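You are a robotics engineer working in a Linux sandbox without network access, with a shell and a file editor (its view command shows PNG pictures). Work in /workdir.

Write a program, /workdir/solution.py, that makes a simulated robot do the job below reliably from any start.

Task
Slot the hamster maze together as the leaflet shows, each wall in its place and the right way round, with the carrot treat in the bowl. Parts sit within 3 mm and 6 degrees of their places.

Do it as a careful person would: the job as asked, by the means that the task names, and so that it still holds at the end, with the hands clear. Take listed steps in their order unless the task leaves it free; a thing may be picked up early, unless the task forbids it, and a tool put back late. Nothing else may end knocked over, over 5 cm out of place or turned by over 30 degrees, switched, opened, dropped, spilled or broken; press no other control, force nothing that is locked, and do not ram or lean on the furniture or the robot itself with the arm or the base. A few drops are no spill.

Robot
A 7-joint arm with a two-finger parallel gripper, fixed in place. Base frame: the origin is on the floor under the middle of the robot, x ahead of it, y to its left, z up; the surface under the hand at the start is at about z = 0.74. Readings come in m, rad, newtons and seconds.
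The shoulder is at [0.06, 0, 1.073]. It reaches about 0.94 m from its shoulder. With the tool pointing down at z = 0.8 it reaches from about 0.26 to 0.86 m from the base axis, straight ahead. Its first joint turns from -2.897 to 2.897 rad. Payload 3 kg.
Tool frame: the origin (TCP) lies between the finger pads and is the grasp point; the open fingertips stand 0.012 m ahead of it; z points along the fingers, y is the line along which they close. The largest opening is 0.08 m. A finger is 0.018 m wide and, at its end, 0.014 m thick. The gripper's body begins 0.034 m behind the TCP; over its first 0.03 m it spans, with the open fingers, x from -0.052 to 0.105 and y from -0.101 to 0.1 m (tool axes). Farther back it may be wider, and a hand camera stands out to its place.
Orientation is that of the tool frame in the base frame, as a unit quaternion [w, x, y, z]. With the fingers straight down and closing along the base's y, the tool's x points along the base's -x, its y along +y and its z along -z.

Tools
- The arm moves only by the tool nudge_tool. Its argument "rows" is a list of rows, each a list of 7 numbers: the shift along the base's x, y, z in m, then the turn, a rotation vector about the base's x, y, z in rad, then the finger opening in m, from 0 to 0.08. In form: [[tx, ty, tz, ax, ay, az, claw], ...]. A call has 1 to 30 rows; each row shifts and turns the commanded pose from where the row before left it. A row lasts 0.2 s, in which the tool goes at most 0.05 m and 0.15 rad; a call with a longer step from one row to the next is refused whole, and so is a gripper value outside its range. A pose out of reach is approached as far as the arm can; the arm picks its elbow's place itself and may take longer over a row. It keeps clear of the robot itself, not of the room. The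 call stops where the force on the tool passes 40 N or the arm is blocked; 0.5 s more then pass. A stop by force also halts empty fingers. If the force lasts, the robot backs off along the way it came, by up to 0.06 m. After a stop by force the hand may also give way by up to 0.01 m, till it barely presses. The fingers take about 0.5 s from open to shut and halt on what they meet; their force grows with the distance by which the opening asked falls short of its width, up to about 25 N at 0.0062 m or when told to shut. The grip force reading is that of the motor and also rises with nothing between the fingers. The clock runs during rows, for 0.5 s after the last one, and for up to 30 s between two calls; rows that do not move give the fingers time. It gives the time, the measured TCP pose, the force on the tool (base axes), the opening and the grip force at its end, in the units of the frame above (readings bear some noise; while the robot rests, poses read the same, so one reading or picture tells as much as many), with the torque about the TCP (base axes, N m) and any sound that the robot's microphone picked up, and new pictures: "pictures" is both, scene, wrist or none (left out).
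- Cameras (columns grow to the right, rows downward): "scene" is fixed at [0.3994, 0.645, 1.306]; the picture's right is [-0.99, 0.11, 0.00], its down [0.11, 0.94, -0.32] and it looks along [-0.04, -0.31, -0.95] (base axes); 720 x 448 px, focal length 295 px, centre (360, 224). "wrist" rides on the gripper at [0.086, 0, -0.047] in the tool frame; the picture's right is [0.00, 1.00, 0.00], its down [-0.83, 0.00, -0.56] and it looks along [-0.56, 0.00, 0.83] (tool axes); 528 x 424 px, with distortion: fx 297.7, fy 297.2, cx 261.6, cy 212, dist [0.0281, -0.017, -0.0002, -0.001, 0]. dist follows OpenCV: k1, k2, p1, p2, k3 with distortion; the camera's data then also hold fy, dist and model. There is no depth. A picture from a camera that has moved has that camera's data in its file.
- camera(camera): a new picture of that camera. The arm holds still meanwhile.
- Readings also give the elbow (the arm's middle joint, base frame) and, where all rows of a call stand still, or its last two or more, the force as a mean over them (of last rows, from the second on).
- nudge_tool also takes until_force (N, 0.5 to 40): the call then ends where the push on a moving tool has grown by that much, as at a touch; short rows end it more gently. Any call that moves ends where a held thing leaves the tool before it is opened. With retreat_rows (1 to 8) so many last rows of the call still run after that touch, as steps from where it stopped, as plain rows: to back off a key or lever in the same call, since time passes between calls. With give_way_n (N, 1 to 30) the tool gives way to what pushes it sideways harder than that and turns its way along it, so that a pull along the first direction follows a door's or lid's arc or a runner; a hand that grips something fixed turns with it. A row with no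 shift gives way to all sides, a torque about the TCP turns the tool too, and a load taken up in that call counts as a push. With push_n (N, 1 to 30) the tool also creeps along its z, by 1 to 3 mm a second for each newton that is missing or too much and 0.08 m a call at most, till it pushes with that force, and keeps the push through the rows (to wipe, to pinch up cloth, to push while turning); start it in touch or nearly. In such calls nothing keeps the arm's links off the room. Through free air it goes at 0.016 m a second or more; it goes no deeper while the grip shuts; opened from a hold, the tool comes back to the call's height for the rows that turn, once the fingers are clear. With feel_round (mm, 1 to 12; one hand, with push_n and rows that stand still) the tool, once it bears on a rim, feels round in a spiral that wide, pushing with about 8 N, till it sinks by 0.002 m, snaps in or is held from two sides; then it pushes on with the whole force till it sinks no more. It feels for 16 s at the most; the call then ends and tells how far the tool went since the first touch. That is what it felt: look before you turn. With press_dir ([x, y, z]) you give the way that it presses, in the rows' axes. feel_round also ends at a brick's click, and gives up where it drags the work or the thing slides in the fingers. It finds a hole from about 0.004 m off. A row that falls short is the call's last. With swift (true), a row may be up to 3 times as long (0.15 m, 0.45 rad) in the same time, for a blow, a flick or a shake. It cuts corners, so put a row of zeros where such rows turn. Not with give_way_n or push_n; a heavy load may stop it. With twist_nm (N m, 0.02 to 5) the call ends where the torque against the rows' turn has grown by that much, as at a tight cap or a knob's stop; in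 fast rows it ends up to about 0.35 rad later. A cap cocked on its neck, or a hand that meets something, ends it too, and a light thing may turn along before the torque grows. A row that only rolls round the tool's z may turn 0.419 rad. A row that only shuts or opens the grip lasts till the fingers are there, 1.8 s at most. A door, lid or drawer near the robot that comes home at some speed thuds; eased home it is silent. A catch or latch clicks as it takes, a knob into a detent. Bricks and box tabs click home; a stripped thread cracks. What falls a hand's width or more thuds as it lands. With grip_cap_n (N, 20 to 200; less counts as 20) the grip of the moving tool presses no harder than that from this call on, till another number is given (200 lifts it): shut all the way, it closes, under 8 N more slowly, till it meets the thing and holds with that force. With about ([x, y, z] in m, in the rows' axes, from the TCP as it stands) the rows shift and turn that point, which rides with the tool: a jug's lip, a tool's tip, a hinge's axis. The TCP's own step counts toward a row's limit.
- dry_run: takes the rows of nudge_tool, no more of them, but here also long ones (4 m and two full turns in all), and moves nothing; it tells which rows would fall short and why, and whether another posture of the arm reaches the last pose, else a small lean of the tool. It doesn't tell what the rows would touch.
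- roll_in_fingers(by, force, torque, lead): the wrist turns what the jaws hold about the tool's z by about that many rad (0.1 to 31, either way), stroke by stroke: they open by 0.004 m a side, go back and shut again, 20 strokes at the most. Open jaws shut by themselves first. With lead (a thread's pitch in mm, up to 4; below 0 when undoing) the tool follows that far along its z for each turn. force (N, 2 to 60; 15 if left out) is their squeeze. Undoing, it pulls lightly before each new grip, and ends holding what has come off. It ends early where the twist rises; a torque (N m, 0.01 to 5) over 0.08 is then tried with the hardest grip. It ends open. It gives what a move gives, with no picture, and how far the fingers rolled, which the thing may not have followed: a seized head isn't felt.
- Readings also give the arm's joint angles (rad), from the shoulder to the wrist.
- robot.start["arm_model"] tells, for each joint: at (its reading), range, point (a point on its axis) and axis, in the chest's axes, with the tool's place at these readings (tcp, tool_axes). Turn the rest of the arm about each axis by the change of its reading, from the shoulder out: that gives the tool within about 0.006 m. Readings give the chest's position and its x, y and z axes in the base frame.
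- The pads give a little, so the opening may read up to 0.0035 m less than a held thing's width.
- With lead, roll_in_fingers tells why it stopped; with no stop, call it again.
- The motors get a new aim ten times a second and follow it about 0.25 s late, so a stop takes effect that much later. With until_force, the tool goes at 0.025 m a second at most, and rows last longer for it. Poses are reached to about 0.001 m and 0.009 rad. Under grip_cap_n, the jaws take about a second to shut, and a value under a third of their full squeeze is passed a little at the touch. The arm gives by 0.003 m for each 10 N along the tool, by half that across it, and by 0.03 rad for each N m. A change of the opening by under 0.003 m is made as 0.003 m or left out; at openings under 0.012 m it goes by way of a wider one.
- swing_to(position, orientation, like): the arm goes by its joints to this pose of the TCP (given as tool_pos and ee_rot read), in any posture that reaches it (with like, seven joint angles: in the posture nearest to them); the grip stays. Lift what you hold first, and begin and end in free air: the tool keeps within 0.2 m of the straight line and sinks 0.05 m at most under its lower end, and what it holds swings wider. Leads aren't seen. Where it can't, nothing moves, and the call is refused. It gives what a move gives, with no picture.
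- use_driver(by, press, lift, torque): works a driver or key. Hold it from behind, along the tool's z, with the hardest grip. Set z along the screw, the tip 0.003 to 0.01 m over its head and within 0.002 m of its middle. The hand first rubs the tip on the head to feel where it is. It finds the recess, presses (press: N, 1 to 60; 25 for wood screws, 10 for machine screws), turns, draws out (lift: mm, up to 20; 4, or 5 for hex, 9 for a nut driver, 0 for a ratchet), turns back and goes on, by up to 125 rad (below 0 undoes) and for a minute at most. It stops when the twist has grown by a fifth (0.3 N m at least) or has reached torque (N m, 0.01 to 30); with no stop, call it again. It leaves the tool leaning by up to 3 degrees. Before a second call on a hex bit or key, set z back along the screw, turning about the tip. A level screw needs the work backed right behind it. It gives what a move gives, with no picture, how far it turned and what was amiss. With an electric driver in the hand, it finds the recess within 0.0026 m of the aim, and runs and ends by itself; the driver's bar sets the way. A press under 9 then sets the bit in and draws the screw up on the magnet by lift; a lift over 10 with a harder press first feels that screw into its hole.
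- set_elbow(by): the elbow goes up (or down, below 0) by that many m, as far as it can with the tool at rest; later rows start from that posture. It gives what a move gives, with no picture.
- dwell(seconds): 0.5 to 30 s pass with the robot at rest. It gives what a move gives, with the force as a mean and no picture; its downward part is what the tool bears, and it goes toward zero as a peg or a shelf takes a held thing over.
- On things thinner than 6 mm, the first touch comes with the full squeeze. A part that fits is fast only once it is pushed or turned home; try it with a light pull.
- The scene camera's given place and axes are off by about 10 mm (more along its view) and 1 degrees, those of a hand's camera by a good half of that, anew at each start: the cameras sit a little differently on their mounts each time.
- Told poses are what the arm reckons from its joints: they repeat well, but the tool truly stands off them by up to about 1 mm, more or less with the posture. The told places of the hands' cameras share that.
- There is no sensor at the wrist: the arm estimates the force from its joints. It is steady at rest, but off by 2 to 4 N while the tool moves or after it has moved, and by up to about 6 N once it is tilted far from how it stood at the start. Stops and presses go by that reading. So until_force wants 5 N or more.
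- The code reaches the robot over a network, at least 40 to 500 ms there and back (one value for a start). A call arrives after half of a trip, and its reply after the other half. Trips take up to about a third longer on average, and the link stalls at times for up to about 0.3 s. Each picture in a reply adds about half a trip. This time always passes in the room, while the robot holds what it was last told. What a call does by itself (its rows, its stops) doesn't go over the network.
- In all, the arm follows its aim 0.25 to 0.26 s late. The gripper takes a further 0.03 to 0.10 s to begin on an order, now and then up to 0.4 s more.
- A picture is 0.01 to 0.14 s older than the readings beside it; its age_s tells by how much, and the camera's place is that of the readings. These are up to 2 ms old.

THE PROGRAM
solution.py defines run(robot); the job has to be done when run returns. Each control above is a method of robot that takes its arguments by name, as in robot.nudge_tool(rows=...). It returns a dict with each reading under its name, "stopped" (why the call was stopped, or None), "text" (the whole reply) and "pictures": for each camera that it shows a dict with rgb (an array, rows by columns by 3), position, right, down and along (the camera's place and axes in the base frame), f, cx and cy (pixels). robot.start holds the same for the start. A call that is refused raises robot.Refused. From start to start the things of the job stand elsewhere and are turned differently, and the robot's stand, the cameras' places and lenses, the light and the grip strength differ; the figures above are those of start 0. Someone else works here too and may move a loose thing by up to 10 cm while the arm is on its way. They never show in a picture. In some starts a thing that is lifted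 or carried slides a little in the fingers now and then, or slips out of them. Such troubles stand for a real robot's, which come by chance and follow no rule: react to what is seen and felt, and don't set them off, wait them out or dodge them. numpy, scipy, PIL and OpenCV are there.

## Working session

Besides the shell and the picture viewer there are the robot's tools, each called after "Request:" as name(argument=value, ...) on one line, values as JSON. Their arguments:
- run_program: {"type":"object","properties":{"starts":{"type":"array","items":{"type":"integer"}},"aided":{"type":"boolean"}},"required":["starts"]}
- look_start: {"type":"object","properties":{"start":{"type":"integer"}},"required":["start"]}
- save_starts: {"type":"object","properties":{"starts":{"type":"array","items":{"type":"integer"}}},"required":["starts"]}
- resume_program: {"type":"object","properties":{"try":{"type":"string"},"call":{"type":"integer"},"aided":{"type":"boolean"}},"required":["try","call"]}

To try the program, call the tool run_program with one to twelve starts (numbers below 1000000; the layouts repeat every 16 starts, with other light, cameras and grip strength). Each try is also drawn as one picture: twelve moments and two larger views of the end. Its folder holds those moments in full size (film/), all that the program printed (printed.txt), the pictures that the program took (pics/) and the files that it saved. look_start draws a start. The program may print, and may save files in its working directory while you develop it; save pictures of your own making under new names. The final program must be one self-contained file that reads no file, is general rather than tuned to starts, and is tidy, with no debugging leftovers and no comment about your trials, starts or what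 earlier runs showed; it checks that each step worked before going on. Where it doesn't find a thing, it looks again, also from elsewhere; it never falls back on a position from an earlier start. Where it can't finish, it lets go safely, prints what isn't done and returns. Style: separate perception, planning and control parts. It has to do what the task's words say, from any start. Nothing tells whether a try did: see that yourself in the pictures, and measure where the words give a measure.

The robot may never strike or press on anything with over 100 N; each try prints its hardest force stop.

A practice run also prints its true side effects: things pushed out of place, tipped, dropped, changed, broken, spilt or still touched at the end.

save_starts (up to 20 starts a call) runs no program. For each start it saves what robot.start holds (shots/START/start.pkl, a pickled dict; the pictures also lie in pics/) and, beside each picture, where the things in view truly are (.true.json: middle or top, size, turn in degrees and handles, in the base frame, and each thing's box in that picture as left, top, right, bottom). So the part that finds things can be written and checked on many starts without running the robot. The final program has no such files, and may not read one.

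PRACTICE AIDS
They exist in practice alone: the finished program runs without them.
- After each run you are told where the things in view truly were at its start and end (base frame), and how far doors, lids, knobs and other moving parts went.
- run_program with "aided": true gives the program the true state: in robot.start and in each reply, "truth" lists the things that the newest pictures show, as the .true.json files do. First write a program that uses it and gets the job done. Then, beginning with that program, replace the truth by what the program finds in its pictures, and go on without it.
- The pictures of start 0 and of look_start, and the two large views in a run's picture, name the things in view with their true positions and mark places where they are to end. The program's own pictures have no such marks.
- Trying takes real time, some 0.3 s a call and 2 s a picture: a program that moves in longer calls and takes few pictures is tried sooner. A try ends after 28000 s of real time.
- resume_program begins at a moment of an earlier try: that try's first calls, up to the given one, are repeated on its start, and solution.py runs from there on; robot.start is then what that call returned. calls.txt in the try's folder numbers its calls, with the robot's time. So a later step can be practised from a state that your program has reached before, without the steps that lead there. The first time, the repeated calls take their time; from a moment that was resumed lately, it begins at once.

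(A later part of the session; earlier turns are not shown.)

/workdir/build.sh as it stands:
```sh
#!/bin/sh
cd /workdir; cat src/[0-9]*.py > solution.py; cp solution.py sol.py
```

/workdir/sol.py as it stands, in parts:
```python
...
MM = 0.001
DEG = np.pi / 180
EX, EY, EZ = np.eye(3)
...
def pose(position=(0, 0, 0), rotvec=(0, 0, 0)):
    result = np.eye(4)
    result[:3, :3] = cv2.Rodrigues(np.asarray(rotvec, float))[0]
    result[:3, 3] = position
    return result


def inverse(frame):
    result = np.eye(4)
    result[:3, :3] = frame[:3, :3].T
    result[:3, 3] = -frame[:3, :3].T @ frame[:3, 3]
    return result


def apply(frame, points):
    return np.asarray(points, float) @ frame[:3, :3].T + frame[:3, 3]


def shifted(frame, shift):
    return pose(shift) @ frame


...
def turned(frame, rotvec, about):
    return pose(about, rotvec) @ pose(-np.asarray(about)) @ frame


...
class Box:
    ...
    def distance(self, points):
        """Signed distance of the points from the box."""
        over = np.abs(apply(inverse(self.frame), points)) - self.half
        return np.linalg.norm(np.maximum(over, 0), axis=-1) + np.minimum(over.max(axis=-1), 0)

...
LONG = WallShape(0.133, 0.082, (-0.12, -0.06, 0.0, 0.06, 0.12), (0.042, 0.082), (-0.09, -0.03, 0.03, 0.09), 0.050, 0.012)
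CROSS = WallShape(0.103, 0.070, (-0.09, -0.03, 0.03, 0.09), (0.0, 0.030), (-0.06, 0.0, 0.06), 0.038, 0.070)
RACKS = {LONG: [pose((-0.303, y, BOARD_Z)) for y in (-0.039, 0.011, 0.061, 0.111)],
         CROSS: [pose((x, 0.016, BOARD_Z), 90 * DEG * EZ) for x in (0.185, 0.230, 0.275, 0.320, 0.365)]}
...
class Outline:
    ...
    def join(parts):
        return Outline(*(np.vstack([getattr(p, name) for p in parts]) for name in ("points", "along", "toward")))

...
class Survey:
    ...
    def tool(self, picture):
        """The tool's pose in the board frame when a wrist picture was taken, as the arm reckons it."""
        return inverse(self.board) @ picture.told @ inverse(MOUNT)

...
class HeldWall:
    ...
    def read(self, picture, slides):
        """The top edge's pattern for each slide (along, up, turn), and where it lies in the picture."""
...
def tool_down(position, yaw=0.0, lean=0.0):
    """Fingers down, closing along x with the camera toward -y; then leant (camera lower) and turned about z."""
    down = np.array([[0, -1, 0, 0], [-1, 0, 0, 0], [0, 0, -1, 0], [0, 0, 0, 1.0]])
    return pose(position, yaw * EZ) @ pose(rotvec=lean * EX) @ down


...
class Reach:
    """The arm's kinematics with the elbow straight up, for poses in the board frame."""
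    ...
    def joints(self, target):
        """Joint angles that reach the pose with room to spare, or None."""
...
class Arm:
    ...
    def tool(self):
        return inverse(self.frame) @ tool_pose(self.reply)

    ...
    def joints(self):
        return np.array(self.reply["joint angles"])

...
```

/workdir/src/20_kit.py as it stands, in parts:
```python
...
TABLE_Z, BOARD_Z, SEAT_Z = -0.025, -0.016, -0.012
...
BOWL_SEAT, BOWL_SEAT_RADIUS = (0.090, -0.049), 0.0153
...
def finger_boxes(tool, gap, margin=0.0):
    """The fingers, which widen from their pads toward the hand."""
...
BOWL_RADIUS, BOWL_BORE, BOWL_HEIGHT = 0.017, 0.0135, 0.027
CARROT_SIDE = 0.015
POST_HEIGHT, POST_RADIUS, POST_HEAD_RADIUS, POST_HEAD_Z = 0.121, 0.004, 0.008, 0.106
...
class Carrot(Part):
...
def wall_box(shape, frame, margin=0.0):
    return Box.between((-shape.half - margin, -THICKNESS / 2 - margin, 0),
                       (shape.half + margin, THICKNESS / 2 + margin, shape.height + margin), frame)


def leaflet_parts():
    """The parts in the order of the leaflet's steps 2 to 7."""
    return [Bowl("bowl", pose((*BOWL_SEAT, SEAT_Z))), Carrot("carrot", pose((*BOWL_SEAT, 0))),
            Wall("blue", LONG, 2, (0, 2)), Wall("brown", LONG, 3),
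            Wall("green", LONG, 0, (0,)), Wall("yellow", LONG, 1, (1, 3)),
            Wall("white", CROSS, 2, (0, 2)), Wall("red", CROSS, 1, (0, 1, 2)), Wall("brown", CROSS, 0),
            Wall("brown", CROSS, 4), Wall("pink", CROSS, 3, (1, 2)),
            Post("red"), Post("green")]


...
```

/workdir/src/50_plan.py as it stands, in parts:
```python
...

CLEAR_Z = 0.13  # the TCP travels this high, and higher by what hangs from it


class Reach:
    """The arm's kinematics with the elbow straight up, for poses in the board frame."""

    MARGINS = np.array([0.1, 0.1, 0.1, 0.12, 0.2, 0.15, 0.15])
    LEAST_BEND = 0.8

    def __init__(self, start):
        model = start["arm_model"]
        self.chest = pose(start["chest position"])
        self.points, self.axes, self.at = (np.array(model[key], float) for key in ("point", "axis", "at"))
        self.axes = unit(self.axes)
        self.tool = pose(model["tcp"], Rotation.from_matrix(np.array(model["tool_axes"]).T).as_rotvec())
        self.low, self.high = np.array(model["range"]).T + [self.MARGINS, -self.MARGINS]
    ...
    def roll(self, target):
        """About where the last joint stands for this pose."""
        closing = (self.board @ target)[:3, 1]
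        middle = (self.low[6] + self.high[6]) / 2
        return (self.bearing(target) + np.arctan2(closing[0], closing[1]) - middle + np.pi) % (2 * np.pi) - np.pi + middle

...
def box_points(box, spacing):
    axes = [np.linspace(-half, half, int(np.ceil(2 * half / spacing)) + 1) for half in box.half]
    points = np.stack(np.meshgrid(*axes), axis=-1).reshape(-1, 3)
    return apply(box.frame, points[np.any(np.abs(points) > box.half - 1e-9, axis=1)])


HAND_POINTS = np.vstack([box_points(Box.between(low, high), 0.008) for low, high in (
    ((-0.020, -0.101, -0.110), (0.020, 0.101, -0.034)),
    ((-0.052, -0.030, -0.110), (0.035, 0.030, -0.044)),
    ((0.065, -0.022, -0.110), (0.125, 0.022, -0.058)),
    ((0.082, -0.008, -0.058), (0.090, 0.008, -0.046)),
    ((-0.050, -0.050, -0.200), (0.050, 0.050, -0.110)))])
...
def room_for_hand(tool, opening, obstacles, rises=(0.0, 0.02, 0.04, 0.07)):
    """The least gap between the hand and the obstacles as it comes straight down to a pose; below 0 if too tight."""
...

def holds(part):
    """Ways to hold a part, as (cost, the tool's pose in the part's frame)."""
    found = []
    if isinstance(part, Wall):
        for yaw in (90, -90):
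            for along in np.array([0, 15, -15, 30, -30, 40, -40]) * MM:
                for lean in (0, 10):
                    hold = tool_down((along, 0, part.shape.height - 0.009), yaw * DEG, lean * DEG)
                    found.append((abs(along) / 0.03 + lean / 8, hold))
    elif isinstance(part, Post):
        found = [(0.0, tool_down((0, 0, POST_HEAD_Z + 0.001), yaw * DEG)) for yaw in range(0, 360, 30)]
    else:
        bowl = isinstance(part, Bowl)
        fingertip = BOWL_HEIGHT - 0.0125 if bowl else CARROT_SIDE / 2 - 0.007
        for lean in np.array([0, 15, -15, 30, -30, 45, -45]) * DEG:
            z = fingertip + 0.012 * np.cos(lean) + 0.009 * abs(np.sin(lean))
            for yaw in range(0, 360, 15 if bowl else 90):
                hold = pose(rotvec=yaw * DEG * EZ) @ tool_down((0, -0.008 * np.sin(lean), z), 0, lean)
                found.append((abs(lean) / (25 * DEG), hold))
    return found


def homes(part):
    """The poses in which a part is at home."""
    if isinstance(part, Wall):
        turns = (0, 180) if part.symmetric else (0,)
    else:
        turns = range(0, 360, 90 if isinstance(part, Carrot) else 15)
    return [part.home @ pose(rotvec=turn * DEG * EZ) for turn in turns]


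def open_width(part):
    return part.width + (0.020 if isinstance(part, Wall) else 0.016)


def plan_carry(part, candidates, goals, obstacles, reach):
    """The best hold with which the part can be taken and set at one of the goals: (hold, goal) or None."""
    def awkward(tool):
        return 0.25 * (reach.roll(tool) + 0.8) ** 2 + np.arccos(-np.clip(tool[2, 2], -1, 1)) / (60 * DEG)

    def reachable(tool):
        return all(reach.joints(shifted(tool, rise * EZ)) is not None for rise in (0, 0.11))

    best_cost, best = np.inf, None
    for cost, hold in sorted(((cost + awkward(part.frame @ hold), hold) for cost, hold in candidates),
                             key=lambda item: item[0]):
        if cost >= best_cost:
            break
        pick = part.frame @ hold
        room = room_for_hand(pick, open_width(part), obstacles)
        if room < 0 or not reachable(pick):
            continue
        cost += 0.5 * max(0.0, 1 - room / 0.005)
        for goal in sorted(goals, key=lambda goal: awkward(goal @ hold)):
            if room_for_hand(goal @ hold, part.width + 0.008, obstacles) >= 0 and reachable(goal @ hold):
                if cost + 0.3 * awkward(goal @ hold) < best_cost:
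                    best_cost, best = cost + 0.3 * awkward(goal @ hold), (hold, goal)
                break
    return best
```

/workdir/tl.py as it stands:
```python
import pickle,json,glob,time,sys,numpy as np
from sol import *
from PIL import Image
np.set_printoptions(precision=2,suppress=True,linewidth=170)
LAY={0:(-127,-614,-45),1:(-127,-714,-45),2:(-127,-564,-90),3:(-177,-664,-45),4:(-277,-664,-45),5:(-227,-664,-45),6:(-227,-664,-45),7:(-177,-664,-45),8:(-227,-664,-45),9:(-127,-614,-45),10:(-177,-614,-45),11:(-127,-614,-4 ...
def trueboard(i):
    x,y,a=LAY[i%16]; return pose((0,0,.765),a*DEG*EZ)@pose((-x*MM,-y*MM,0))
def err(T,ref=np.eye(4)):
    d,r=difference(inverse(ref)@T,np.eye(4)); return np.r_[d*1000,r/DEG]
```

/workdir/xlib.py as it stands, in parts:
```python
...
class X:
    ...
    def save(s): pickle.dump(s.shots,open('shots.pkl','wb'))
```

View /workdir/start0/pics/000_scene.png

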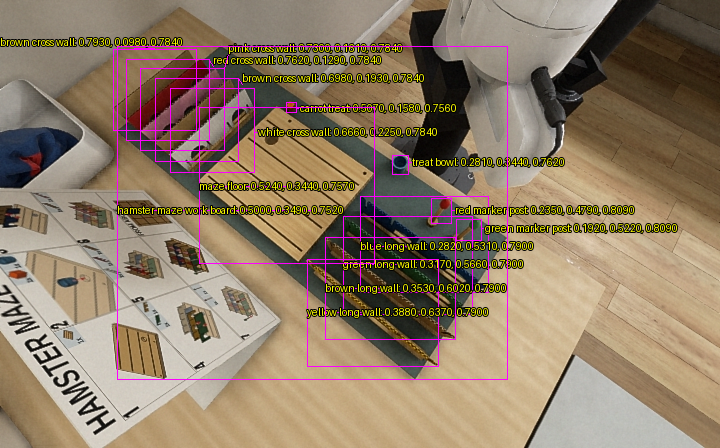

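```bash
cd /workdir && cat > t_reach.py <<'E'
from tl import *
for i in (1,4,5,6,8,3,12):
    s=pickle.load(open(f'shots/{i}/start.pkl','rb')); B=trueboard(i); R=Reach(s); R.board=B; R.low[3]=.45
    if i==1: print(np.array(s['arm_model']['range']), s['arm_model']['point'], s['arm_model']['axis'],s['arm_model']['at'])
    print('layout',i,LAY[i], s['chest position'])
    for name,f,sh in (('yellow',RACKS[LONG][3],LONG),('red',RACKS[CROSS][3],CROSS),('far',RACKS[CROSS][4],CROSS)):
        for along,lean in ((0,0),(-.04,0),(.04,0),(-.04,10),(-.04,20),(-.04,30),(-.06,20),(-.08,20)):
            out=[]
            for yaw in (90,-90):
                T=f@tool_down((along,0,sh.height-.009),yaw*DEG,lean*DEG)
                q=[R.joints(shifted(T,r*EZ)) for r in (0,.05,.11)]
                out.append(' '.join('  - ' if x is None else '%.2f'%x[3] for x in q))
            print('  ',name,along,lean,out)
E
./build.sh; python t_reach.py 2>&1 | head -150
```

```text
[[-2.86  2.86]
 [-1.73  1.73]
 [-2.86  2.86]
 [ 0.1   3.04]
 [-2.86  2.86]
 [-0.58  3.12]
 [-3.65  2.08]] [[0.06, 0.0, 0.0], [0.06, 0.0, 0.0], [-0.0091, -0.0608, 0.3023], [0.0501, -0.0086, 0.3263], [0.3229, 0.2319, 0.1783], [0.3229, 0.2319, 0.1783], [0.389, 0.2901, 0.0713]] [[0.0, 0.0, 1.0], [-0.6607, 0.7506, 0.0], [-0.2188, -0.1926, 0.9566], [-0.6614, 0.75, -0.0003], [0.62, 0.5465, -0.563], [-0.6619, 0.7496, -0.0012], [0.0004, -0.0012, -1.0]] [0.72169, -0.29566, 0.00105, 2.46458, -0.00105, 0.9732, 0.72222]
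layout 1 (-127, -714, -45) [0.0001, -0.0, 1.073]
   yellow 0 0 ['  -    -    - ', '  -    -    - ']
   yellow -0.04 0 ['  -    -    - ', '  -    -    - ']
   yellow 0.04 0 ['0.67 0.70 0.62', '0.66 0.70 0.61']
   yellow -0.04 10 ['  -    -    - ', '  -    -    - ']
   yellow -0.04 20 ['0.47 0.62 0.58', '  -    -    - ']
   yellow -0.04 30 ['0.68 0.76 0.76', '  -    -    - ']
   yellow -0.06 20 ['  -    -    - ', '  -    -    - ']
   yellow -0.08 20 ['  -    -    - ', '  -    -    - ']
   red 0 0 ['  -    -    - ', '0.76 0.80 0.77']
   red -0.04 0 ['  -    -    - ', '1.16 1.17 1.16']
   red 0.04 0 ['  -    -    - ', '  -    -    - ']
   red -0.04 10 ['  -    -    - ', '1.35 1.38 1.37']
   red -0.04 20 ['  -    -    - ', '1.48 1.52 1.53']
   red -0.04 30 ['  -    -    - ', '1.54 1.59 1.62']
   red -0.06 20 ['  -    -    - ', '1.57 1.60 1.61']
   red -0.08 20 ['  -    -    - ', '1.65 1.68 1.69']
   far 0 0 ['  -    -    - ', '  -    -    - ']
   far -0.04 0 ['  -    -    - ', '0.90 0.93 0.91']
   far 0.04 0 ['  -    -    - ', '  -    -    - ']
   far -0.04 10 ['  -    -    - ', '1.17 1.20 1.19']
   far -0.04 20 ['  -    -    - ', '1.33 1.36 1.37']
   far -0.04 30 ['  -    -    - ', '1.40 1.45 1.48']
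   far -0.06 20 ['  -    -    - ', '1.42 1.46 1.46']
   far -0.08 20 ['  -    -    - ', '1.51 1.54 1.55']
layout 4 (-277, -664, -45) [-0.0001, 0.0002, 1.0731]
   yellow 0 0 ['1.36 1.37 1.35', '1.36 1.37 1.35']
   yellow -0.04 0 ['1.33 1.34 1.32', '1.33 1.34 1.32']
   yellow 0.04 0 ['1.38 1.39 1.37', '1.38 1.39 1.37']
   yellow -0.04 10 ['1.35 1.37 1.35', '1.29 1.30 1.27']
   yellow -0.04 20 ['1.35 1.37 1.36', '  -    -    - ']
   yellow -0.04 30 ['1.34 1.36 1.36', '  -    -    - ']
   yellow -0.06 20 ['1.35 1.36 1.35', '  -    -    - ']
   yellow -0.08 20 ['1.33 1.35 1.34', '  -    -    - ']
   red 0 0 ['  -    -    - ', '  -    -    - ']
   red -0.04 0 ['  -    -    - ', '  -    -    - ']
   red 0.04 0 ['  -    -    - ', '  -    -    - ']
   red -0.04 10 ['  -    -    - ', '0.86 0.91 0.89']
   red -0.04 20 ['  -    -    - ', '1.08 1.12 1.13']
   red -0.04 30 ['  -    -    - ', '1.19 1.24 1.26']
   red -0.06 20 ['  -    -    - ', '1.19 1.23 1.24']
   red -0.08 20 ['  -    -    - ', '1.29 1.32 1.33']
   far 0 0 ['  -    -    - ', '  -    -    - ']
   far -0.04 0 ['  -    -    - ', '  -    -    - ']
   far 0.04 0 ['  -    -    - ', '  -    -    - ']
   far -0.04 10 ['  -    -    - ', '  -    -    - ']
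   far -0.04 20 ['  -    -    - ', '0.61 0.72 0.74']
   far -0.04 30 ['  -    -    - ', '0.89 0.96 0.99']
   far -0.06 20 ['  -    -    - ', '0.87 0.92 0.93']
   far -0.08 20 ['  -    -    - ', '1.01 1.06 1.07']
layout 5 (-227, -664, -45) [0.0001, 0.0001, 1.073]
   yellow 0 0 ['1.32 1.33 1.31', '1.32 1.33 1.31']
   yellow -0.04 0 ['1.27 1.28 1.26', '1.27 1.28 1.26']
   yellow 0.04 0 ['1.36 1.37 1.35', '1.36 1.37 1.35']
   yellow -0.04 10 ['1.31 1.32 1.30', '  -  1.21 1.19']
   yellow -0.04 20 ['1.32 1.34 1.33', '  -    -    - ']
   yellow -0.04 30 ['1.32 1.35 1.34', '  -    -    - ']
   yellow -0.06 20 ['1.31 1.33 1.32', '  -    -    - ']
   yellow -0.08 20 ['1.28 1.30 1.29', '  -    -    - ']
   red 0 0 ['  -    -    - ', '  -    -    - ']
   red -0.04 0 ['  -    -    - ', '0.98 1.00 0.98']
   red 0.04 0 ['  -    -    - ', '  -    -    - ']
   red -0.04 10 ['  -    -    - ', '1.20 1.23 1.22']
   red -0.04 20 ['  -    -    - ', '1.34 1.37 1.38']
   red -0.04 30 ['  -    -    - ', '1.41 1.46 1.48']
   red -0.06 20 ['  -    -    - ', '1.43 1.46 1.47']
   red -0.08 20 ['  -    -    - ', '1.51 1.54 1.55']
   far 0 0 ['  -    -    - ', '  -    -    - ']
   far -0.04 0 ['  -    -    - ', '  -    -    - ']
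   far 0.04 0 ['  -    -    - ', '  -    -    - ']
   far -0.04 10 ['  -    -    - ', '0.91 0.95 0.94']
   far -0.04 20 ['  -    -    - ', '1.11 1.15 1.16']
   far -0.04 30 ['  -    -    - ', '1.21 1.26 1.29']
   far -0.06 20 ['  -    -    - ', '1.22 1.26 1.26']
   far -0.08 20 ['  -    -    - ', '1.31 1.35 1.35']
layout 6 (-227, -664, -45) [0.0001, -0.0001, 1.0728]
   yellow 0 0 ['1.32 1.33 1.31', '1.32 1.33 1.31']
   yellow -0.04 0 ['1.27 1.28 1.25', '1.27 1.28 1.25']
   yellow 0.04 0 ['1.36 1.36 1.35', '1.35 1.36 1.35']
   yellow -0.04 10 ['1.31 1.32 1.30', '  -  1.21 1.19']
   yellow -0.04 20 ['1.32 1.34 1.33', '  -    -    - ']
   yellow -0.04 30 ['1.32 1.34 1.34', '  -    -    - ']
   yellow -0.06 20 ['1.31 1.33 1.31', '  -    -    - ']
   yellow -0.08 20 ['1.28 1.30 1.29', '  -    -    - ']
   red 0 0 ['  -    -    - ', '  -    -    - ']
   red -0.04 0 ['  -    -    - ', '0.98 1.00 0.98']
   red 0.04 0 ['  -    -    - ', '  -    -    - ']
   red -0.04 10 ['  -    -    - ', '1.21 1.23 1.22']
   red -0.04 20 ['  -    -    - ', '1.34 1.38 1.38']
   red -0.04 30 ['  -    -    - ', '1.41 1.46 1.48']
   red -0.06 20 ['  -    -    - ', '1.43 1.46 1.47']
   red -0.08 20 ['  -    -    - ', '1.51 1.54 1.55']
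   far 0 0 ['  -    -    - ', '  -    -    - ']
   far -0.04 0 ['  -    -    - ', '  -    -    - ']
   far 0.04 0 ['  -    -    - ', '  -    -    - ']
   far -0.04 10 ['  -    -    - ', '0.91 0.95 0.94']
   far -0.04 20 ['  -    -    - ', '1.11 1.15 1.16']
   far -0.04 30 ['  -    -    - ', '1.22 1.27 1.29']
   far -0.06 20 ['  -    -    - ', '1.22 1.26 1.26']
   far -0.08 20 ['  -    -    - ', '1.31 1.35 1.35']
layout 8 (-227, -664, -45) [-0.0001, 0.0001, 1.0731]
   yellow 0 0 ['1.32 1.33 1.31', '1.32 1.33 1.31']
   yellow -0.04 0 ['1.27 1.28 1.25', '1.27 1.28 1.26']
   yellow 0.04 0 ['1.35 1.36 1.35', '1.36 1.36 1.35']
   yellow -0.04 10 ['1.31 1.32 1.30', '  -  1.21 1.19']
   yellow -0.04 20 ['1.32 1.34 1.33', '  -    -    - ']
   yellow -0.04 30 ['1.32 1.34 1.34', '  -    -    - ']
   yellow -0.06 20 ['1.31 1.32 1.31', '  -    -    - ']
   yellow -0.08 20 ['1.28 1.30 1.29', '  -    -    - ']
   red 0 0 ['  -    -    - ', '  -    -    - ']
   red -0.04 0 ['  -    -    - ', '0.97 1.00 0.98']
   red 0.04 0 ['  -    -    - ', '  -    -    - ']
   red -0.04 10 ['  -    -    - ', '1.20 1.23 1.22']
   red -0.04 20 ['  -    -    - ', '1.34 1.37 1.38']
   red -0.04 30 ['  -    -    - ', '1.41 1.46 1.48']
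   red -0.06 20 ['  -    -    - ', '1.43 1.46 1.47']
   red -0.08 20 ['  -    -    - ', '1.50 1.54 1.54']
   far 0 0 ['  -    -    - ', '  -    -    - ']
   far -0.04 0 ['  -    -    - ', '  -    -    - ']
   far 0.04 0 ['  -    -    - ', '  -    -    - ']
   far -0.04 10 ['  -    -    - ', '0.91 0.95 0.94']
   far -0.04 20 ['  -    -    - ', '1.11 1.15 1.16']
   far -0.04 30 ['  -    -    - ', '1.21 1.26 1.29']
   far -0.06 20 ['  -    -    - ', '1.22 1.25 1.26']
   far -0.08 20 ['  -    -    - ', '1.31 1.35 1.35']
layout 3 (-177, -664, -45) [-0.0, 0.0, 1.0731]
   yellow 0 0 ['1.25 1.26 1.24', '1.25 1.26 1.24']
   yellow -0.04 0 ['1.18 1.19 1.16', '1.18 1.19 1.16']
   yellow 0.04 0 ['1.31 1.32 1.30', '1.31 1.32 1.30']
   yellow -0.04 10 ['1.24 1.25 1.23', '  -    -    - ']
   yellow -0.04 20 ['1.27 1.29 1.28', '  -    -    - ']
   yellow -0.04 30 ['1.28 1.31 1.31', '  -    -    - ']
   yellow -0.06 20 ['1.24 1.26 1.25', '  -    -    - ']
   yellow -0.08 20 ['1.21 1.23 1.22', '  -    -    - ']
   red 0 0 ['  -    -    - ', '0.97 0.99 0.97']
   red -0.04 0 ['  -    -    - ', '1.25 1.27 1.25']
   red 0.04 0 ['  -    -    - ', '  -    -    - ']
   red -0.04 10 ['  -    -    - ', '1.42 1.44 1.44']
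   red -0.04 20 ['  -    -    - ', '1.53 1.56 1.57']
   red -0.04 30 ['  -    -    - ', '1.58 1.63 1.66']
   red -0.06 20 ['  -    -    - ', '1.61 1.64 1.65']
   red -0.08 20 ['  -    -    - ', '1.68 1.71 1.72']
   far 0 0 ['  -    -    - ', '  -    -    - ']
```

```bash
cd /workdir && cat > t_reach.py <<'E'
from tl import *
i=1
s=pickle.load(open(f'shots/{i}/start.pkl','rb')); B=trueboard(i); R=Reach(s); R.board=B; R.low[3]=.45
f,sh=RACKS[LONG][3],LONG
for along in (.03,.04,.06):
  for yaw,lean in ((90,0),(90,10),(90,15),(-90,-10),(-90,-20),(-90,-25)):
    out=[]
    for side in (0,2,4):
        T=f@turned(tool_down((along,0,sh.height-.009),yaw*DEG,lean*DEG),side*DEG*EX,(0,0,0))
        q=[R.joints(shifted(T,r*EZ)) for r in (0,.05,.11)]
        out.append(' '.join('  - ' if x is None else '%.2f'%x[3] for x in q))
    print('  ',along,yaw,lean,out,q[0])
E
python t_reach.py 2>&1 | head -150
```

```text
   0.03 90 0 ['0.60 0.64 0.50', '0.81 0.84 0.79', '0.94 0.96 0.93'] [ 1.03  1.13  0.    0.94 -0.02  1.01 -1.32]
   0.03 90 10 ['0.78 0.80 0.76', '0.91 0.93 0.90', '1.01 1.04 1.02'] [ 1.    1.1   0.    1.01  0.19  0.94 -1.47]
   0.03 90 15 ['0.82 0.85 0.82', '0.94 0.96 0.94', '1.03 1.06 1.05'] [ 0.98  1.09  0.    1.03  0.31  0.92 -1.56]
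   0.03 -90 -10 ['0.78 0.80 0.76', '0.91 0.93 0.90', '1.01 1.04 1.02'] [1.   1.1  0.   1.01 0.19 0.94 1.67]
   0.03 -90 -20 ['0.84 0.88 0.86', '0.95 0.98 0.97', '1.04 1.07 1.06'] [0.97 1.09 0.   1.04 0.42 0.92 1.5 ]
   0.03 -90 -25 ['0.86 0.90 0.89', '0.96 1.00 0.99', '1.05 1.08 1.08'] [0.95 1.09 0.   1.05 0.53 0.93 1.41]
   0.04 90 0 ['0.67 0.70 0.62', '0.85 0.87 0.83', '0.96 0.98 0.96'] [ 1.01  1.12  0.    0.96 -0.02  0.99 -1.33]
   0.04 90 10 ['0.81 0.83 0.79', '0.93 0.95 0.93', '1.03 1.06 1.04'] [ 0.98  1.09  0.    1.03  0.2   0.93 -1.49]
   0.04 90 15 ['0.84 0.87 0.84', '0.96 0.98 0.96', '1.05 1.08 1.06'] [ 0.97  1.08  0.    1.05  0.31  0.92 -1.57]
   0.04 -90 -10 ['0.81 0.83 0.79', '0.93 0.95 0.93', '1.03 1.05 1.04'] [0.98 1.09 0.   1.03 0.2  0.93 1.65]
   0.04 -90 -20 ['0.86 0.90 0.88', '0.97 1.00 0.99', '1.06 1.09 1.08'] [0.95 1.08 0.   1.06 0.42 0.92 1.48]
   0.04 -90 -25 ['0.88 0.92 0.90', '0.98 1.01 1.00', '1.06 1.09 1.09'] [0.94 1.08 0.   1.06 0.53 0.93 1.4 ]
   0.06 90 0 ['0.77 0.79 0.74', '0.90 0.92 0.89', '1.01 1.03 1.01'] [ 0.99  1.09  0.    1.01 -0.02  0.97 -1.36]
   0.06 90 10 ['0.86 0.88 0.84', '0.97 0.99 0.97', '1.06 1.09 1.07'] [ 0.96  1.07  0.    1.06  0.2   0.92 -1.52]
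   0.06 90 15 ['0.88 0.91 0.88', '0.99 1.02 0.99', '1.08 1.10 1.09'] [ 0.94  1.07  0.    1.08  0.31  0.91 -1.6 ]
   0.06 -90 -10 ['0.86 0.88 0.84', '0.97 0.99 0.97', '1.06 1.09 1.07'] [0.96 1.07 0.   1.06 0.2  0.92 1.62]
   0.06 -90 -20 ['0.90 0.93 0.91', '1.00 1.03 1.02', '1.08 1.11 1.10'] [0.93 1.07 0.   1.08 0.43 0.92 1.45]
   0.06 -90 -25 ['0.90 0.94 0.93', '1.00 1.03 1.03', '1.08 1.11 1.11'] [0.91 1.07 0.   1.08 0.54 0.94 1.37]
```

```bash
cd /workdir && cat > t_lay.py <<'E'
from tl import *
for i in range(16):
    B=trueboard(i)
    T=[t for c in('scene','wrist') for j in (i,i+16) for f in glob.glob(f'shots/{j}/pics/000_{c}.true.json') for t in json.load(open(f))['things']]
    by=-45 if LAY[i%16][2]==-45 else -90
    o=[]
    for n in ('bowl','carrot'):
        t=[t for t in T if n in t['name']][0]
        o.append(f"{n} {apply(inverse(B),t['centre'])*1000} yaw {t['yaw']-by:.0f} tilt {t['tilt']}")
    print(i,LAY[i],*o)
print(t)
E
python t_lay.py; python - <<'E'
from PIL import Image
import pickle,numpy as np
S=pickle.load(open('/workdir/runs/007_start4/shots.pkl','rb'))
print(type(S),len(S), type(S[0]), S[0].keys() if isinstance(S[0],dict) else len(S[0]))
E
cat mont.py
```

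```text
0 (-127, -614, -45) bowl [-171.55 -172.06   -3.  ] yaw 216 tilt 0 carrot [ 119.78 -143.77   -9.  ] yaw -86 tilt 0
1 (-127, -714, -45) bowl [-225.29 -197.1   -12.  ] yaw 80 tilt 0 carrot [ 190.49 -168.82   -9.  ] yaw 51 tilt 0
2 (-127, -564, -90) bowl [-156. -195.  -12.] yaw -50 tilt 0 carrot [ 156. -161.   -9.] yaw 84 tilt 0
3 (-177, -664, -45) bowl [-210.94 -190.24   -7.  ] yaw 25 tilt 27 carrot [ 240.19 -198.72  -18.  ] yaw -131 tilt 0
4 (-277, -664, -45) bowl [-172.35 -128.01   -3.  ] yaw -95 tilt 0 carrot [162.11 -66.49  -9.  ] yaw -6 tilt 0
5 (-227, -664, -45) bowl [-234.78 -195.19   -8.  ] yaw 81 tilt 21 carrot [ 183.83 -171.15   -9.  ] yaw -130 tilt 0
6 (-227, -664, -45) bowl [-246.8 -195.9   -8. ] yaw 176 tilt 19 carrot [ 155.54 -166.9    -9.  ] yaw 187 tilt 0
7 (-177, -664, -45) bowl [-244.18 -101.85   -3.  ] yaw 135 tilt 0 carrot [ 206.96 -173.98   -9.  ] yaw 41 tilt 0
8 (-227, -664, -45) bowl [-253.16 -148.52   -3.  ] yaw 135 tilt 0 carrot [ 112.41 -144.98   -9.  ] yaw 36 tilt 0
9 (-127, -614, -45) bowl [-209.73 -126.8    -3.  ] yaw -46 tilt 0 carrot [ 264.74 -196.81  -18.  ] yaw -56 tilt 0
10 (-177, -614, -45) bowl [-179.83 -137.41   -3.  ] yaw -103 tilt 0 carrot [ 133.42 -174.89   -9.  ] yaw -14 tilt 0
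11 (-127, -614, -45) bowl [-252.16 -126.8    -3.  ] yaw 11 tilt 0 carrot [ 102.1  -168.52   -9.  ] yaw 15 tilt 0
12 (-127, -664, -45) bowl [-192.05 -133.67   -3.  ] yaw -26 tilt 0 carrot [ 128.27 -159.83   -9.  ] yaw 94 tilt 0
13 (-77, -614, -90) bowl [-246. -132.   -3.] yaw -53 tilt 0 carrot [ 118. -196.  -18.] yaw 211 tilt 0
14 (-227, -614, -45) bowl [-239.02 -148.02   -3.  ] yaw 24 tilt 0 carrot [  90.49 -198.93  -18.  ] yaw 188 tilt 0
15 (-127, -614, -45) bowl [-274.08 -164.28   -3.  ] yaw -61 tilt 0 carrot [ 116.95 -145.19   -9.  ] yaw -100 tilt 0
{'name': 'carrot treat', 'centre': [0.504, 0.159, 0.756], 'size': [0.015, 0.015, 0.015], 'yaw': -145.0, 'tilt': 0, 'foot_top_z': [0.749, 0.764], 'box': [398, 194, 405, 202]}
<class 'list'> 15 <class 'dict'> dict_keys(['stopped', 'text', 'taken', 'truth', 'pictures'])
import sys
from PIL import Image
def mont(files, out, cols=3, scale=1.0):
    ims=[Image.open(f).convert('RGB') for f in files]
    ims=[i.resize((int(i.width*scale),int(i.height*scale)),Image.LANCZOS) for i in ims]
    w=max(i.width for i in ims);h=max(i.height for i in ims)
    rows=(len(ims)+cols-1)//cols
    M=Image.new('RGB',(w*cols,h*rows))
    for k,i in enumerate(ims): M.paste(i,((k%cols)*w,(k//cols)*h))
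    M.save(out)
if __name__=='__main__':
    mont(sys.argv[4:],sys.argv[1],int(sys.argv[2]),float(sys.argv[3]))
```

```bash
cd /workdir && python - <<'E'
from PIL import Image
import pickle,numpy as np
S=pickle.load(open('runs/004_start2/shots.pkl','rb'))
ims=[s['pictures']['wrist']['rgb'] if 'pictures' in s else s['rgb'] for s in S]
print(len(ims))
W=np.vstack([np.hstack(ims[8:11]),np.hstack(ims[11:14])])
Image.fromarray(W.astype(np.uint8)).save('v/a.png')
E
```

```text
22
```

View /workdir/v/a.png

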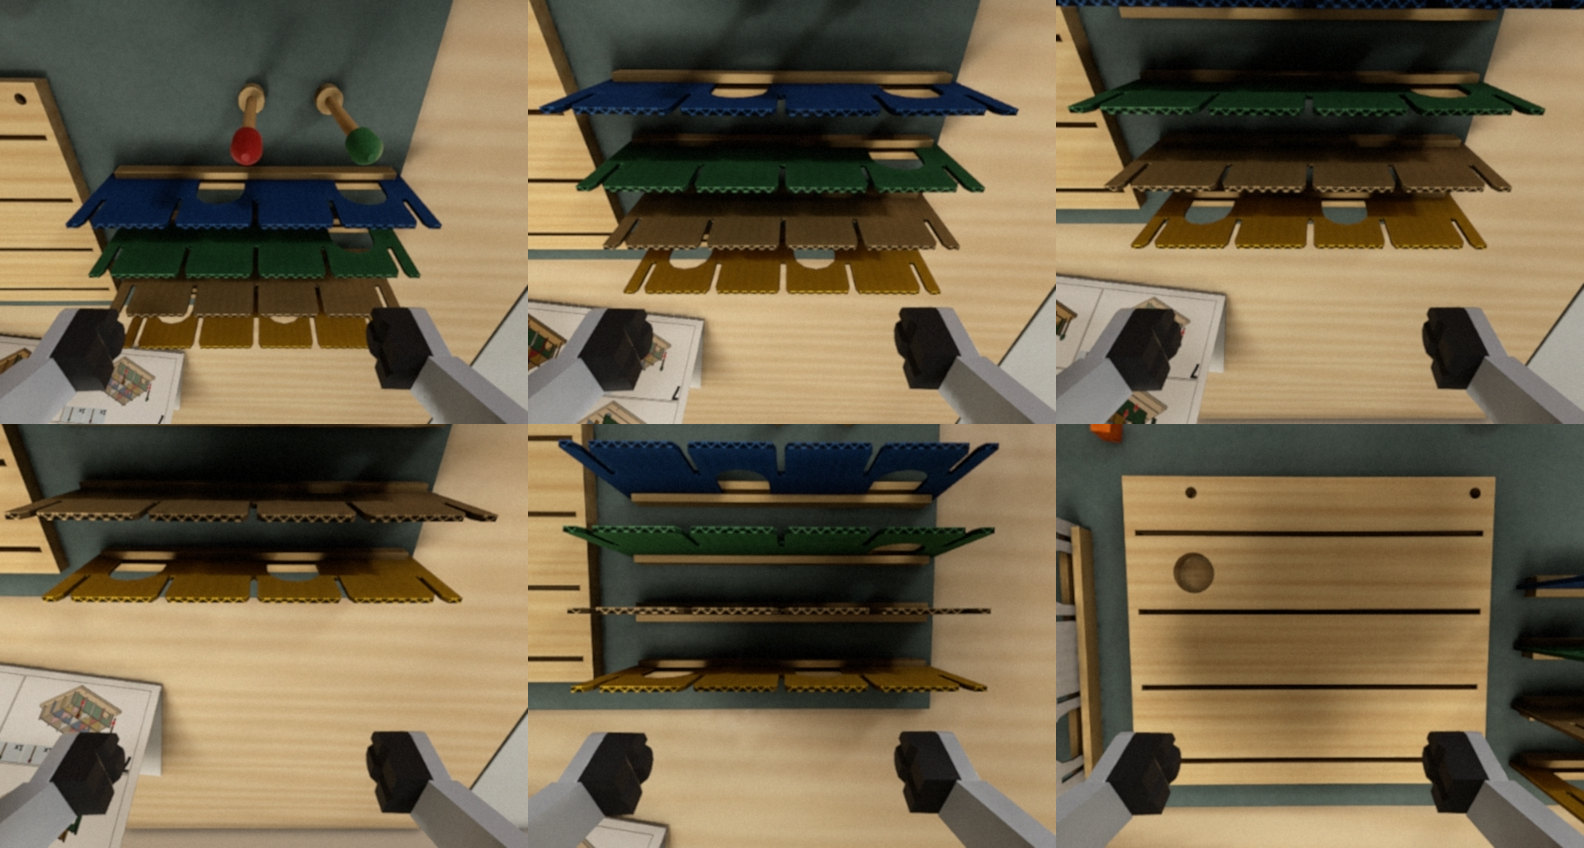

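```bash
cd /workdir && python - <<'E'
from PIL import Image
import pickle,numpy as np
S=pickle.load(open('runs/004_start2/shots.pkl','rb'))
ims=[s['pictures']['wrist']['rgb'] if 'pictures' in s else s['rgb'] for s in S]
a=Image.fromarray(ims[8][60:190,210:400].astype(np.uint8)).resize((760,520),Image.BICUBIC)
S=pickle.load(open('runs/007_start4/shots.pkl','rb'))
ims=[s['pictures']['wrist']['rgb'] for s in S]
W=np.hstack([ims[k] for k in (11,12)])
M=Image.new('RGB',(760+1056,520)); M.paste(a,(0,0)); M.paste(Image.fromarray(W.astype(np.uint8)),(760,0)); M.save('v/a.png')
for t in S[11]['truth']: print(t)
E
```

```text
{'name': 'green long wall', 'centre': [0.459, 0.496, 0.79], 'size': [0.266, 0.004, 0.082], 'yaw': -45.0, 'tilt': 0, 'foot_top_z': [0.749, 0.831]}
{'name': 'yellow long wall', 'centre': [0.53, 0.566, 0.79], 'size': [0.266, 0.004, 0.082], 'yaw': -45.0, 'tilt': 0, 'foot_top_z': [0.749, 0.831]}
{'name': 'blue long wall', 'centre': [0.424, 0.46, 0.79], 'size': [0.266, 0.004, 0.082], 'yaw': -45.0, 'tilt': 0, 'foot_top_z': [0.749, 0.831]}
{'name': 'brown long wall', 'centre': [0.494, 0.531, 0.79], 'size': [0.266, 0.004, 0.082], 'yaw': -45.0, 'tilt': 0, 'foot_top_z': [0.749, 0.831]}
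{'name': 'brown cross wall', 'centre': [0.839, 0.122, 0.784], 'size': [0.004, 0.206, 0.07], 'yaw': -45.0, 'tilt': 0, 'foot_top_z': [0.749, 0.819]}
{'name': 'red cross wall', 'centre': [0.903, 0.059, 0.784], 'size': [0.004, 0.206, 0.07], 'yaw': -45.0, 'tilt': 0, 'foot_top_z': [0.749, 0.819]}
{'name': 'white cross wall', 'centre': [0.808, 0.154, 0.784], 'size': [0.004, 0.206, 0.07], 'yaw': -45.0, 'tilt': 0, 'foot_top_z': [0.749, 0.819]}
{'name': 'pink cross wall', 'centre': [0.871, 0.091, 0.784], 'size': [0.004, 0.206, 0.07], 'yaw': -45.0, 'tilt': 0, 'foot_top_z': [0.749, 0.819]}
{'name': 'brown cross wall', 'centre': [0.935, 0.027, 0.784], 'size': [0.004, 0.206, 0.07], 'yaw': -45.0, 'tilt': 0, 'foot_top_z': [0.749, 0.819]}
{'name': 'green marker post', 'centre': [0.334, 0.451, 0.809], 'size': [0.016, 0.016, 0.121], 'yaw': -45.0, 'tilt': 0, 'foot_top_z': [0.749, 0.87]}
{'name': 'red marker post', 'centre': [0.376, 0.409, 0.809], 'size': [0.016, 0.016, 0.121], 'yaw': -45.0, 'tilt': 0, 'foot_top_z': [0.749, 0.87]}
{'name': 'treat bowl', 'centre': [0.453, 0.305, 0.762], 'size': [0.034, 0.034, 0.027], 'yaw': -140.0, 'tilt': 0, 'foot_top_z': [0.749, 0.776]}
{'name': 'carrot treat', 'centre': [0.733, 0.112, 0.756], 'size': [0.015, 0.015, 0.015], 'yaw': -51.0, 'tilt': 0, 'foot_top_z': [0.749, 0.764]}
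{'name': 'hamster maze work board', 'centre': [0.641, 0.278, 0.752], 'size': [0.84, 0.33, 0.025], 'yaw': -45.0, 'tilt': 0, 'foot_top_z': [0.74, 0.765]}
{'name': 'maze floor', 'centre': [0.665, 0.274, 0.757], 'size': [0.282, 0.242, 0.016], 'yaw': -45.0, 'tilt': 0, 'foot_top_z': [0.749, 0.765]}
```

View /workdir/v/a.png

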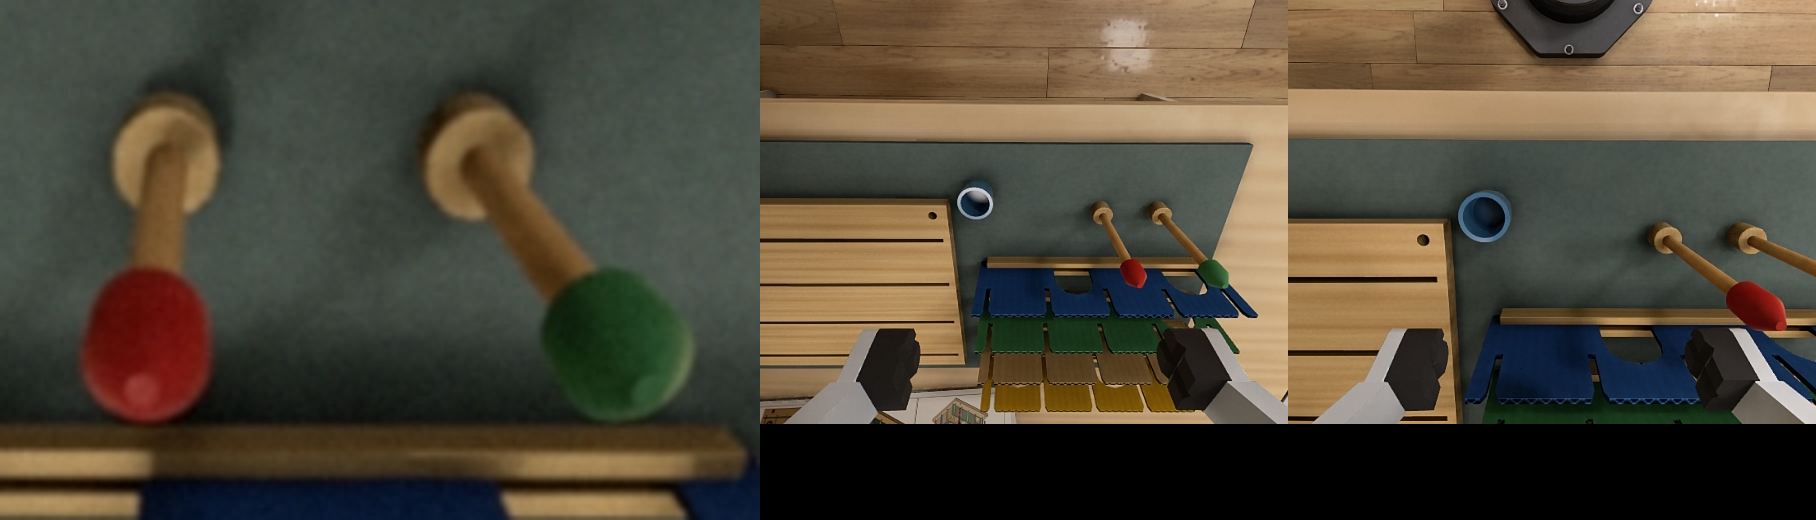

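```bash
cd /workdir && df -h . | tail -1 && nproc && python - <<'E'
import re
p='src/50_plan.py'; s=open(p).read()
s=s.replace('''CLEAR_Z = 0.13  # the TCP travels this high, and higher by what hangs from it


''','')
s=s.replace("LEAST_BEND = 0.8","LEAST_BEND = 0.7")
a=s.index('def holds(part):'); b=s.index('def homes(part):')
s=s[:a]+'''def travel_height(start, goal, opening, load, obstacles):
    """How high the TCP has to go for the hand and its load (boxes in the tool frame) to pass over everything."""
    points = np.vstack([HAND_POINTS] + [box_points(box, 1.0) for box in finger_boxes(np.eye(4), opening) + load])
    points = np.vstack([points @ tool[:3, :3].T for tool in (start, goal)])
    spread = np.linalg.norm(points[:, :2], axis=1) + 0.015
    way = np.linspace(start[:2, 3], goal[:2, 3], 30)
    height = 0.0
    for box in obstacles:
        corners = box_points(box, 0.02)
        apart = np.linalg.norm(corners[:, None, :2] - way, axis=2).min()
        if apart < spread.max():
            height = max(height, corners[:, 2].max() + 0.015 - points[spread > apart, 2].min())
    return max(height, 0.015 - points[:, 2].min())


def holds(part):
    """Ways to hold a part, as (cost, the tool's pose in the part's frame)."""
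    found = []
    if isinstance(part, Wall):
        for yaw in (90, -90):
            for along in np.array([0, 10, -10, 30, -30, 40, -40, 50, -50, 60, -60]) * MM:
                for lean in (0, 10, 20, 30):
                    hold = tool_down((along, 0, part.shape.height - 0.009), yaw * DEG, lean * DEG)
                    if wall_box(part.shape, np.eye(4)).distance(apply(hold, HAND_POINTS)).min() > 0.008:
                        found.append((abs(along) / 0.03 + lean / 8, hold))
    elif isinstance(part, Post):
        found = [(0.0, tool_down((0, 0, POST_HEAD_Z + 0.001), yaw * DEG)) for yaw in range(0, 360, 30)]
    else:
        bowl = isinstance(part, Bowl)
        fingertip = BOWL_HEIGHT - 0.0125 if bowl else CARROT_SIDE / 2 - 0.007
        yaws = ([(yaw, 0) for yaw in range(0, 360, 15)] if bowl else
                [(yaw + skew, abs(skew) / 10) for yaw in range(0, 360, 90) for skew in (0, 7, -7)])
        for lean in np.array([0, 15, -15, 23, -23, 32, -32, 45, -45]) * DEG:
            z = fingertip + 0.012 * np.cos(lean) + 0.009 * abs(np.sin(lean))
            for yaw, cost in yaws:
                hold = pose(rotvec=yaw * DEG * EZ) @ tool_down((0, -0.008 * np.sin(lean), z), 0, lean)
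                found.append((cost + abs(lean) / (25 * DEG), hold))
    return found


'''+s[b:]
a=s.index('def plan_carry(')
s=s[:a]+'''def plan_carry(part, candidates, goals, obstacles, reach):
    """The best hold with which the part can be taken and set at one of the goals: (hold, goal) or None."""
    def awkward(tool):
        return (0.25 * (reach.roll(tool) + 0.8) ** 2 + np.arccos(-np.clip(tool[2, 2], -1, 1)) / (60 * DEG)
                + 3 * abs(tool[2, 1]))

    def strain(tool, opening):
        """What it costs to be tight for room or at arm's length; infinite where the hand can't get to."""
        room = room_for_hand(tool, opening, obstacles)
        postures = [reach.joints(shifted(tool, rise * EZ)) for rise in (0, 0.11)] if room >= 0 else [None]
        if any(joints is None for joints in postures):
            return np.inf
        return 0.5 * max(0.0, 1 - room / 0.005) + 10 * max(0.0, 0.95 - postures[0][3])

    best_cost, best = np.inf, None
    for cost, hold in sorted(((cost + awkward(part.frame @ hold), hold) for cost, hold in candidates),
                             key=lambda item: item[0]):
        if cost >= best_cost:
            break
        cost += strain(part.frame @ hold, open_width(part))
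        for goal in sorted(goals, key=lambda goal: awkward(goal @ hold)):
            total = cost + 0.3 * awkward(goal @ hold)
            if total >= best_cost:
                break
            total += strain(goal @ hold, part.width + 0.008)
            if total < best_cost:
                best_cost, best = total, (hold, goal)
    return best


'''
open(p,'w').write(s)
p='src/20_kit.py'; s=open(p).read()
s=s.replace('Carrot("carrot", pose((*BOWL_SEAT, 0)))','Carrot("carrot", pose((*BOWL_SEAT, SEAT_Z + BOWL_HEIGHT + 0.002)))')
open(p,'w').write(s)
E
./build.sh; for k in "0 1 2 3" "4 5 6 7" "8 9 10 11" "12 13 14 15"; do python t_plan.py $k & done; wait
```

```text
/dev/vda        252G  1.5G   80G   2% /
2
12 bow:y45>45 l0 | car:y4>0 l0 | blu:y90>90 l0 o40 | bro:y90>90 l0 o0 | gre:y90>90 l0 o0 | yel:y90>90 l0 o0 | whi:y0>0 l0 o0 | red:y0>0 l0 o0 | bro:y0>0 l0 o0 | bro:y0>0 l0 o0 | pin:y0>0 l0 o0 | red:y60>30 l0 | gre:y60>45 l0 4.4
13 bow:y15>45 l0 | car:y31>-90 l15 | blu:y90>90 l0 o40 | bro:y90>90 l0 o0 | gre:y90>90 l0 o0 | yel:y90>90 l0 o0 | whi:y0>0 l0 o0 | red:y0>0 l0 o0 | bro:y0>0 l0 o0 | bro:y0>0 l0 o0 | pin:y0>0 l0 o0 | red:y60>30 l0 | gre:y90>45 l0 3.6
14 bow:y15>45 l0 | car:y8>0 l0 | blu:y90>90 l0 o40 | bro:y90>90 l0 o0 | gre:y90>90 l0 o0 | yel:y90>90 l0 o0 | whi:y0>0 l0 o0 | red:y0>0 l0 o0 | bro:y0>0 l0 o0 | bro:y0>0 l10 o0 | pin:y0>0 l0 o0 | red:y60>15 l0 | gre:y60>45 l0 4.8
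15 bow:y75>45 l0 | car:y-10>0 l0 | blu:y90>90 l0 o40 | bro:y90>90 l0 o0 | gre:y90>90 l0 o0 | yel:y90>90 l0 o0 | whi:y0>0 l0 o0 | red:y0>0 l0 o0 | bro:y0>0 l0 o0 | bro:y0>0 l0 o0 | pin:y0>0 l0 o0 | red:y60>30 l0 | gre:y90>45 l0 2.9
8 bow:y0>45 l0 | car:y-144>90 l-45 | blu:y90>90 l0 o40 | bro:y90>90 l0 o0 | gre:y90>90 l0 o0 | yel:y90>90 l0 o0 | whi:y0>0 l0 o0 | red:y0>0 l0 o-50 | bro:y0>0 l0 o0 | bro:y0>0 l10 o-50 | pin:y0>0 l0 o0 | red:y60>15 l0 | gre:y60>45 l0 5.6
9 bow:y45>45 l0 | car:y34>-90 l15 | blu:y90>90 l0 o40 | bro:y90>90 l0 o0 | gre:y90>90 l0 o0 | yel:y90>90 l0 o0 | whi:y0>0 l0 o0 | red:y0>0 l0 o0 | bro:y0>0 l0 o0 | bro:y0>0 l0 o0 | pin:y0>0 l0 o0 | red:y60>30 l0 | gre:y90>45 l0 4.1
10 bow:y60>45 l0 | car:y-14>0 l0 | blu:y90>90 l0 o40 | bro:y90>90 l0 o0 | gre:y90>90 l0 o0 | yel:y90>90 l0 o0 | whi:y0>0 l0 o0 | red:y0>0 l0 o0 | bro:y0>0 l0 o0 | bro:y0>0 l0 o0 | pin:y0>0 l0 o0 | red:y60>15 l0 | gre:y60>45 l0 4.1
11 bow:y45>-30 l23 | car:y15>0 l0 | blu:y90>90 l0 o40 | bro:y90>90 l0 o0 | gre:y90>90 l0 o0 | yel:y90>90 l0 o0 | whi:y0>0 l0 o0 | red:y0>0 l0 o0 | bro:y0>0 l0 o0 | bro:y0>0 l0 o0 | pin:y0>0 l0 o0 | red:y60>30 l0 | gre:y90>45 l0 4.8
4 bow:y-15>45 l0 | car:y84>90 l-23 | blu:y90>90 l0 o40 | bro:y90>90 l0 o0 | gre:y90>90 l0 o0 | yel:y90>90 l0 o0 | whi:y0>0 l0 o0 | red:y0>0 l10 o-50 | bro:y0>0 l0 o-10 | bro:y0>0 l20 o-60 | pin:y0>0 l0 o-50 | red:y60>15 l0 | gre:y60>30 l0 9.6
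5 bow:y0>45 l-15 | car:y-40>0 l0 | blu:y90>90 l0 o40 | bro:y90>90 l0 o0 | gre:y90>90 l0 o0 | yel:y90>90 l0 o0 | whi:y0>0 l0 o0 | red:y0>0 l0 o-50 | bro:y0>0 l0 o0 | bro:y0>0 l10 o-50 | pin:y0>0 l0 o0 | red:y60>15 l0 | gre:y60>45 l0 5.9
6 bow:y0>45 l0 | car:y7>0 l0 | blu:y90>90 l0 o40 | bro:y90>90 l0 o0 | gre:y90>90 l0 o0 | yel:y90>90 l0 o0 | whi:y0>0 l0 o0 | red:y0>0 l0 o-50 | bro:y0>0 l0 o0 | bro:y0>0 l10 o-50 | pin:y0>0 l0 o0 | red:y60>15 l0 | gre:y60>45 l0 3.8
7 bow:y30>-30 l23 | car:y-49>0 l0 | blu:y90>90 l0 o40 | bro:y90>90 l0 o0 | gre:y90>90 l0 o0 | yel:y90>90 l0 o0 | whi:y0>0 l0 o0 | red:y0>0 l0 o0 | bro:y0>0 l0 o0 | bro:y0>0 l10 o0 | pin:y0>0 l0 o0 | red:y60>15 l0 | gre:y60>45 l0 3.0
0 bow:y60>45 l0 | car:y4>0 l0 | blu:y90>90 l0 o40 | bro:y90>90 l0 o0 | gre:y90>90 l0 o0 | yel:y90>90 l0 o0 | whi:y0>0 l0 o0 | red:y0>0 l0 o0 | bro:y0>0 l0 o0 | bro:y0>0 l0 o0 | pin:y0>0 l0 o0 | red:y60>30 l0 | gre:y90>45 l0 6.3
1 bow:y60>45 l0 | car:y-39>0 l0 | blu:y90>90 l0 o40 | bro:y90>90 l0 o0 | gre:y90>90 l0 o0 | yel:y90>90 l0 o60 | whi:y0>0 l0 o0 | red:y0>0 l0 o-10 | bro:y0>0 l0 o0 | bro:y0>0 l0 o-50 | pin:y0>0 l0 o0 | red:y60>30 l0 | gre:y60>45 l0 9.1
2 bow:y45>45 l-15 | car:y-6>0 l0 | blu:y90>90 l0 o40 | bro:y90>90 l0 o0 | gre:y90>90 l0 o0 | yel:y90>90 l0 o0 | whi:y0>0 l0 o0 | red:y0>0 l0 o0 | bro:y0>0 l0 o0 | bro:y0>0 l0 o0 | pin:y0>0 l0 o0 | red:y60>15 l0 | gre:y90>45 l0 5.3
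3 bow:y0>45 l-15 | car:y-41>-90 l23 | blu:y90>90 l0 o40 | bro:y90>90 l0 o0 | gre:y90>90 l0 o0 | yel:y90>90 l0 o0 | whi:y0>0 l0 o0 | red:y0>0 l0 o0 | bro:y0>0 l0 o0 | bro:y0>0 l10 o0 | pin:y0>0 l0 o0 | red:y60>15 l0 | gre:y60>45 l0 2.3
```

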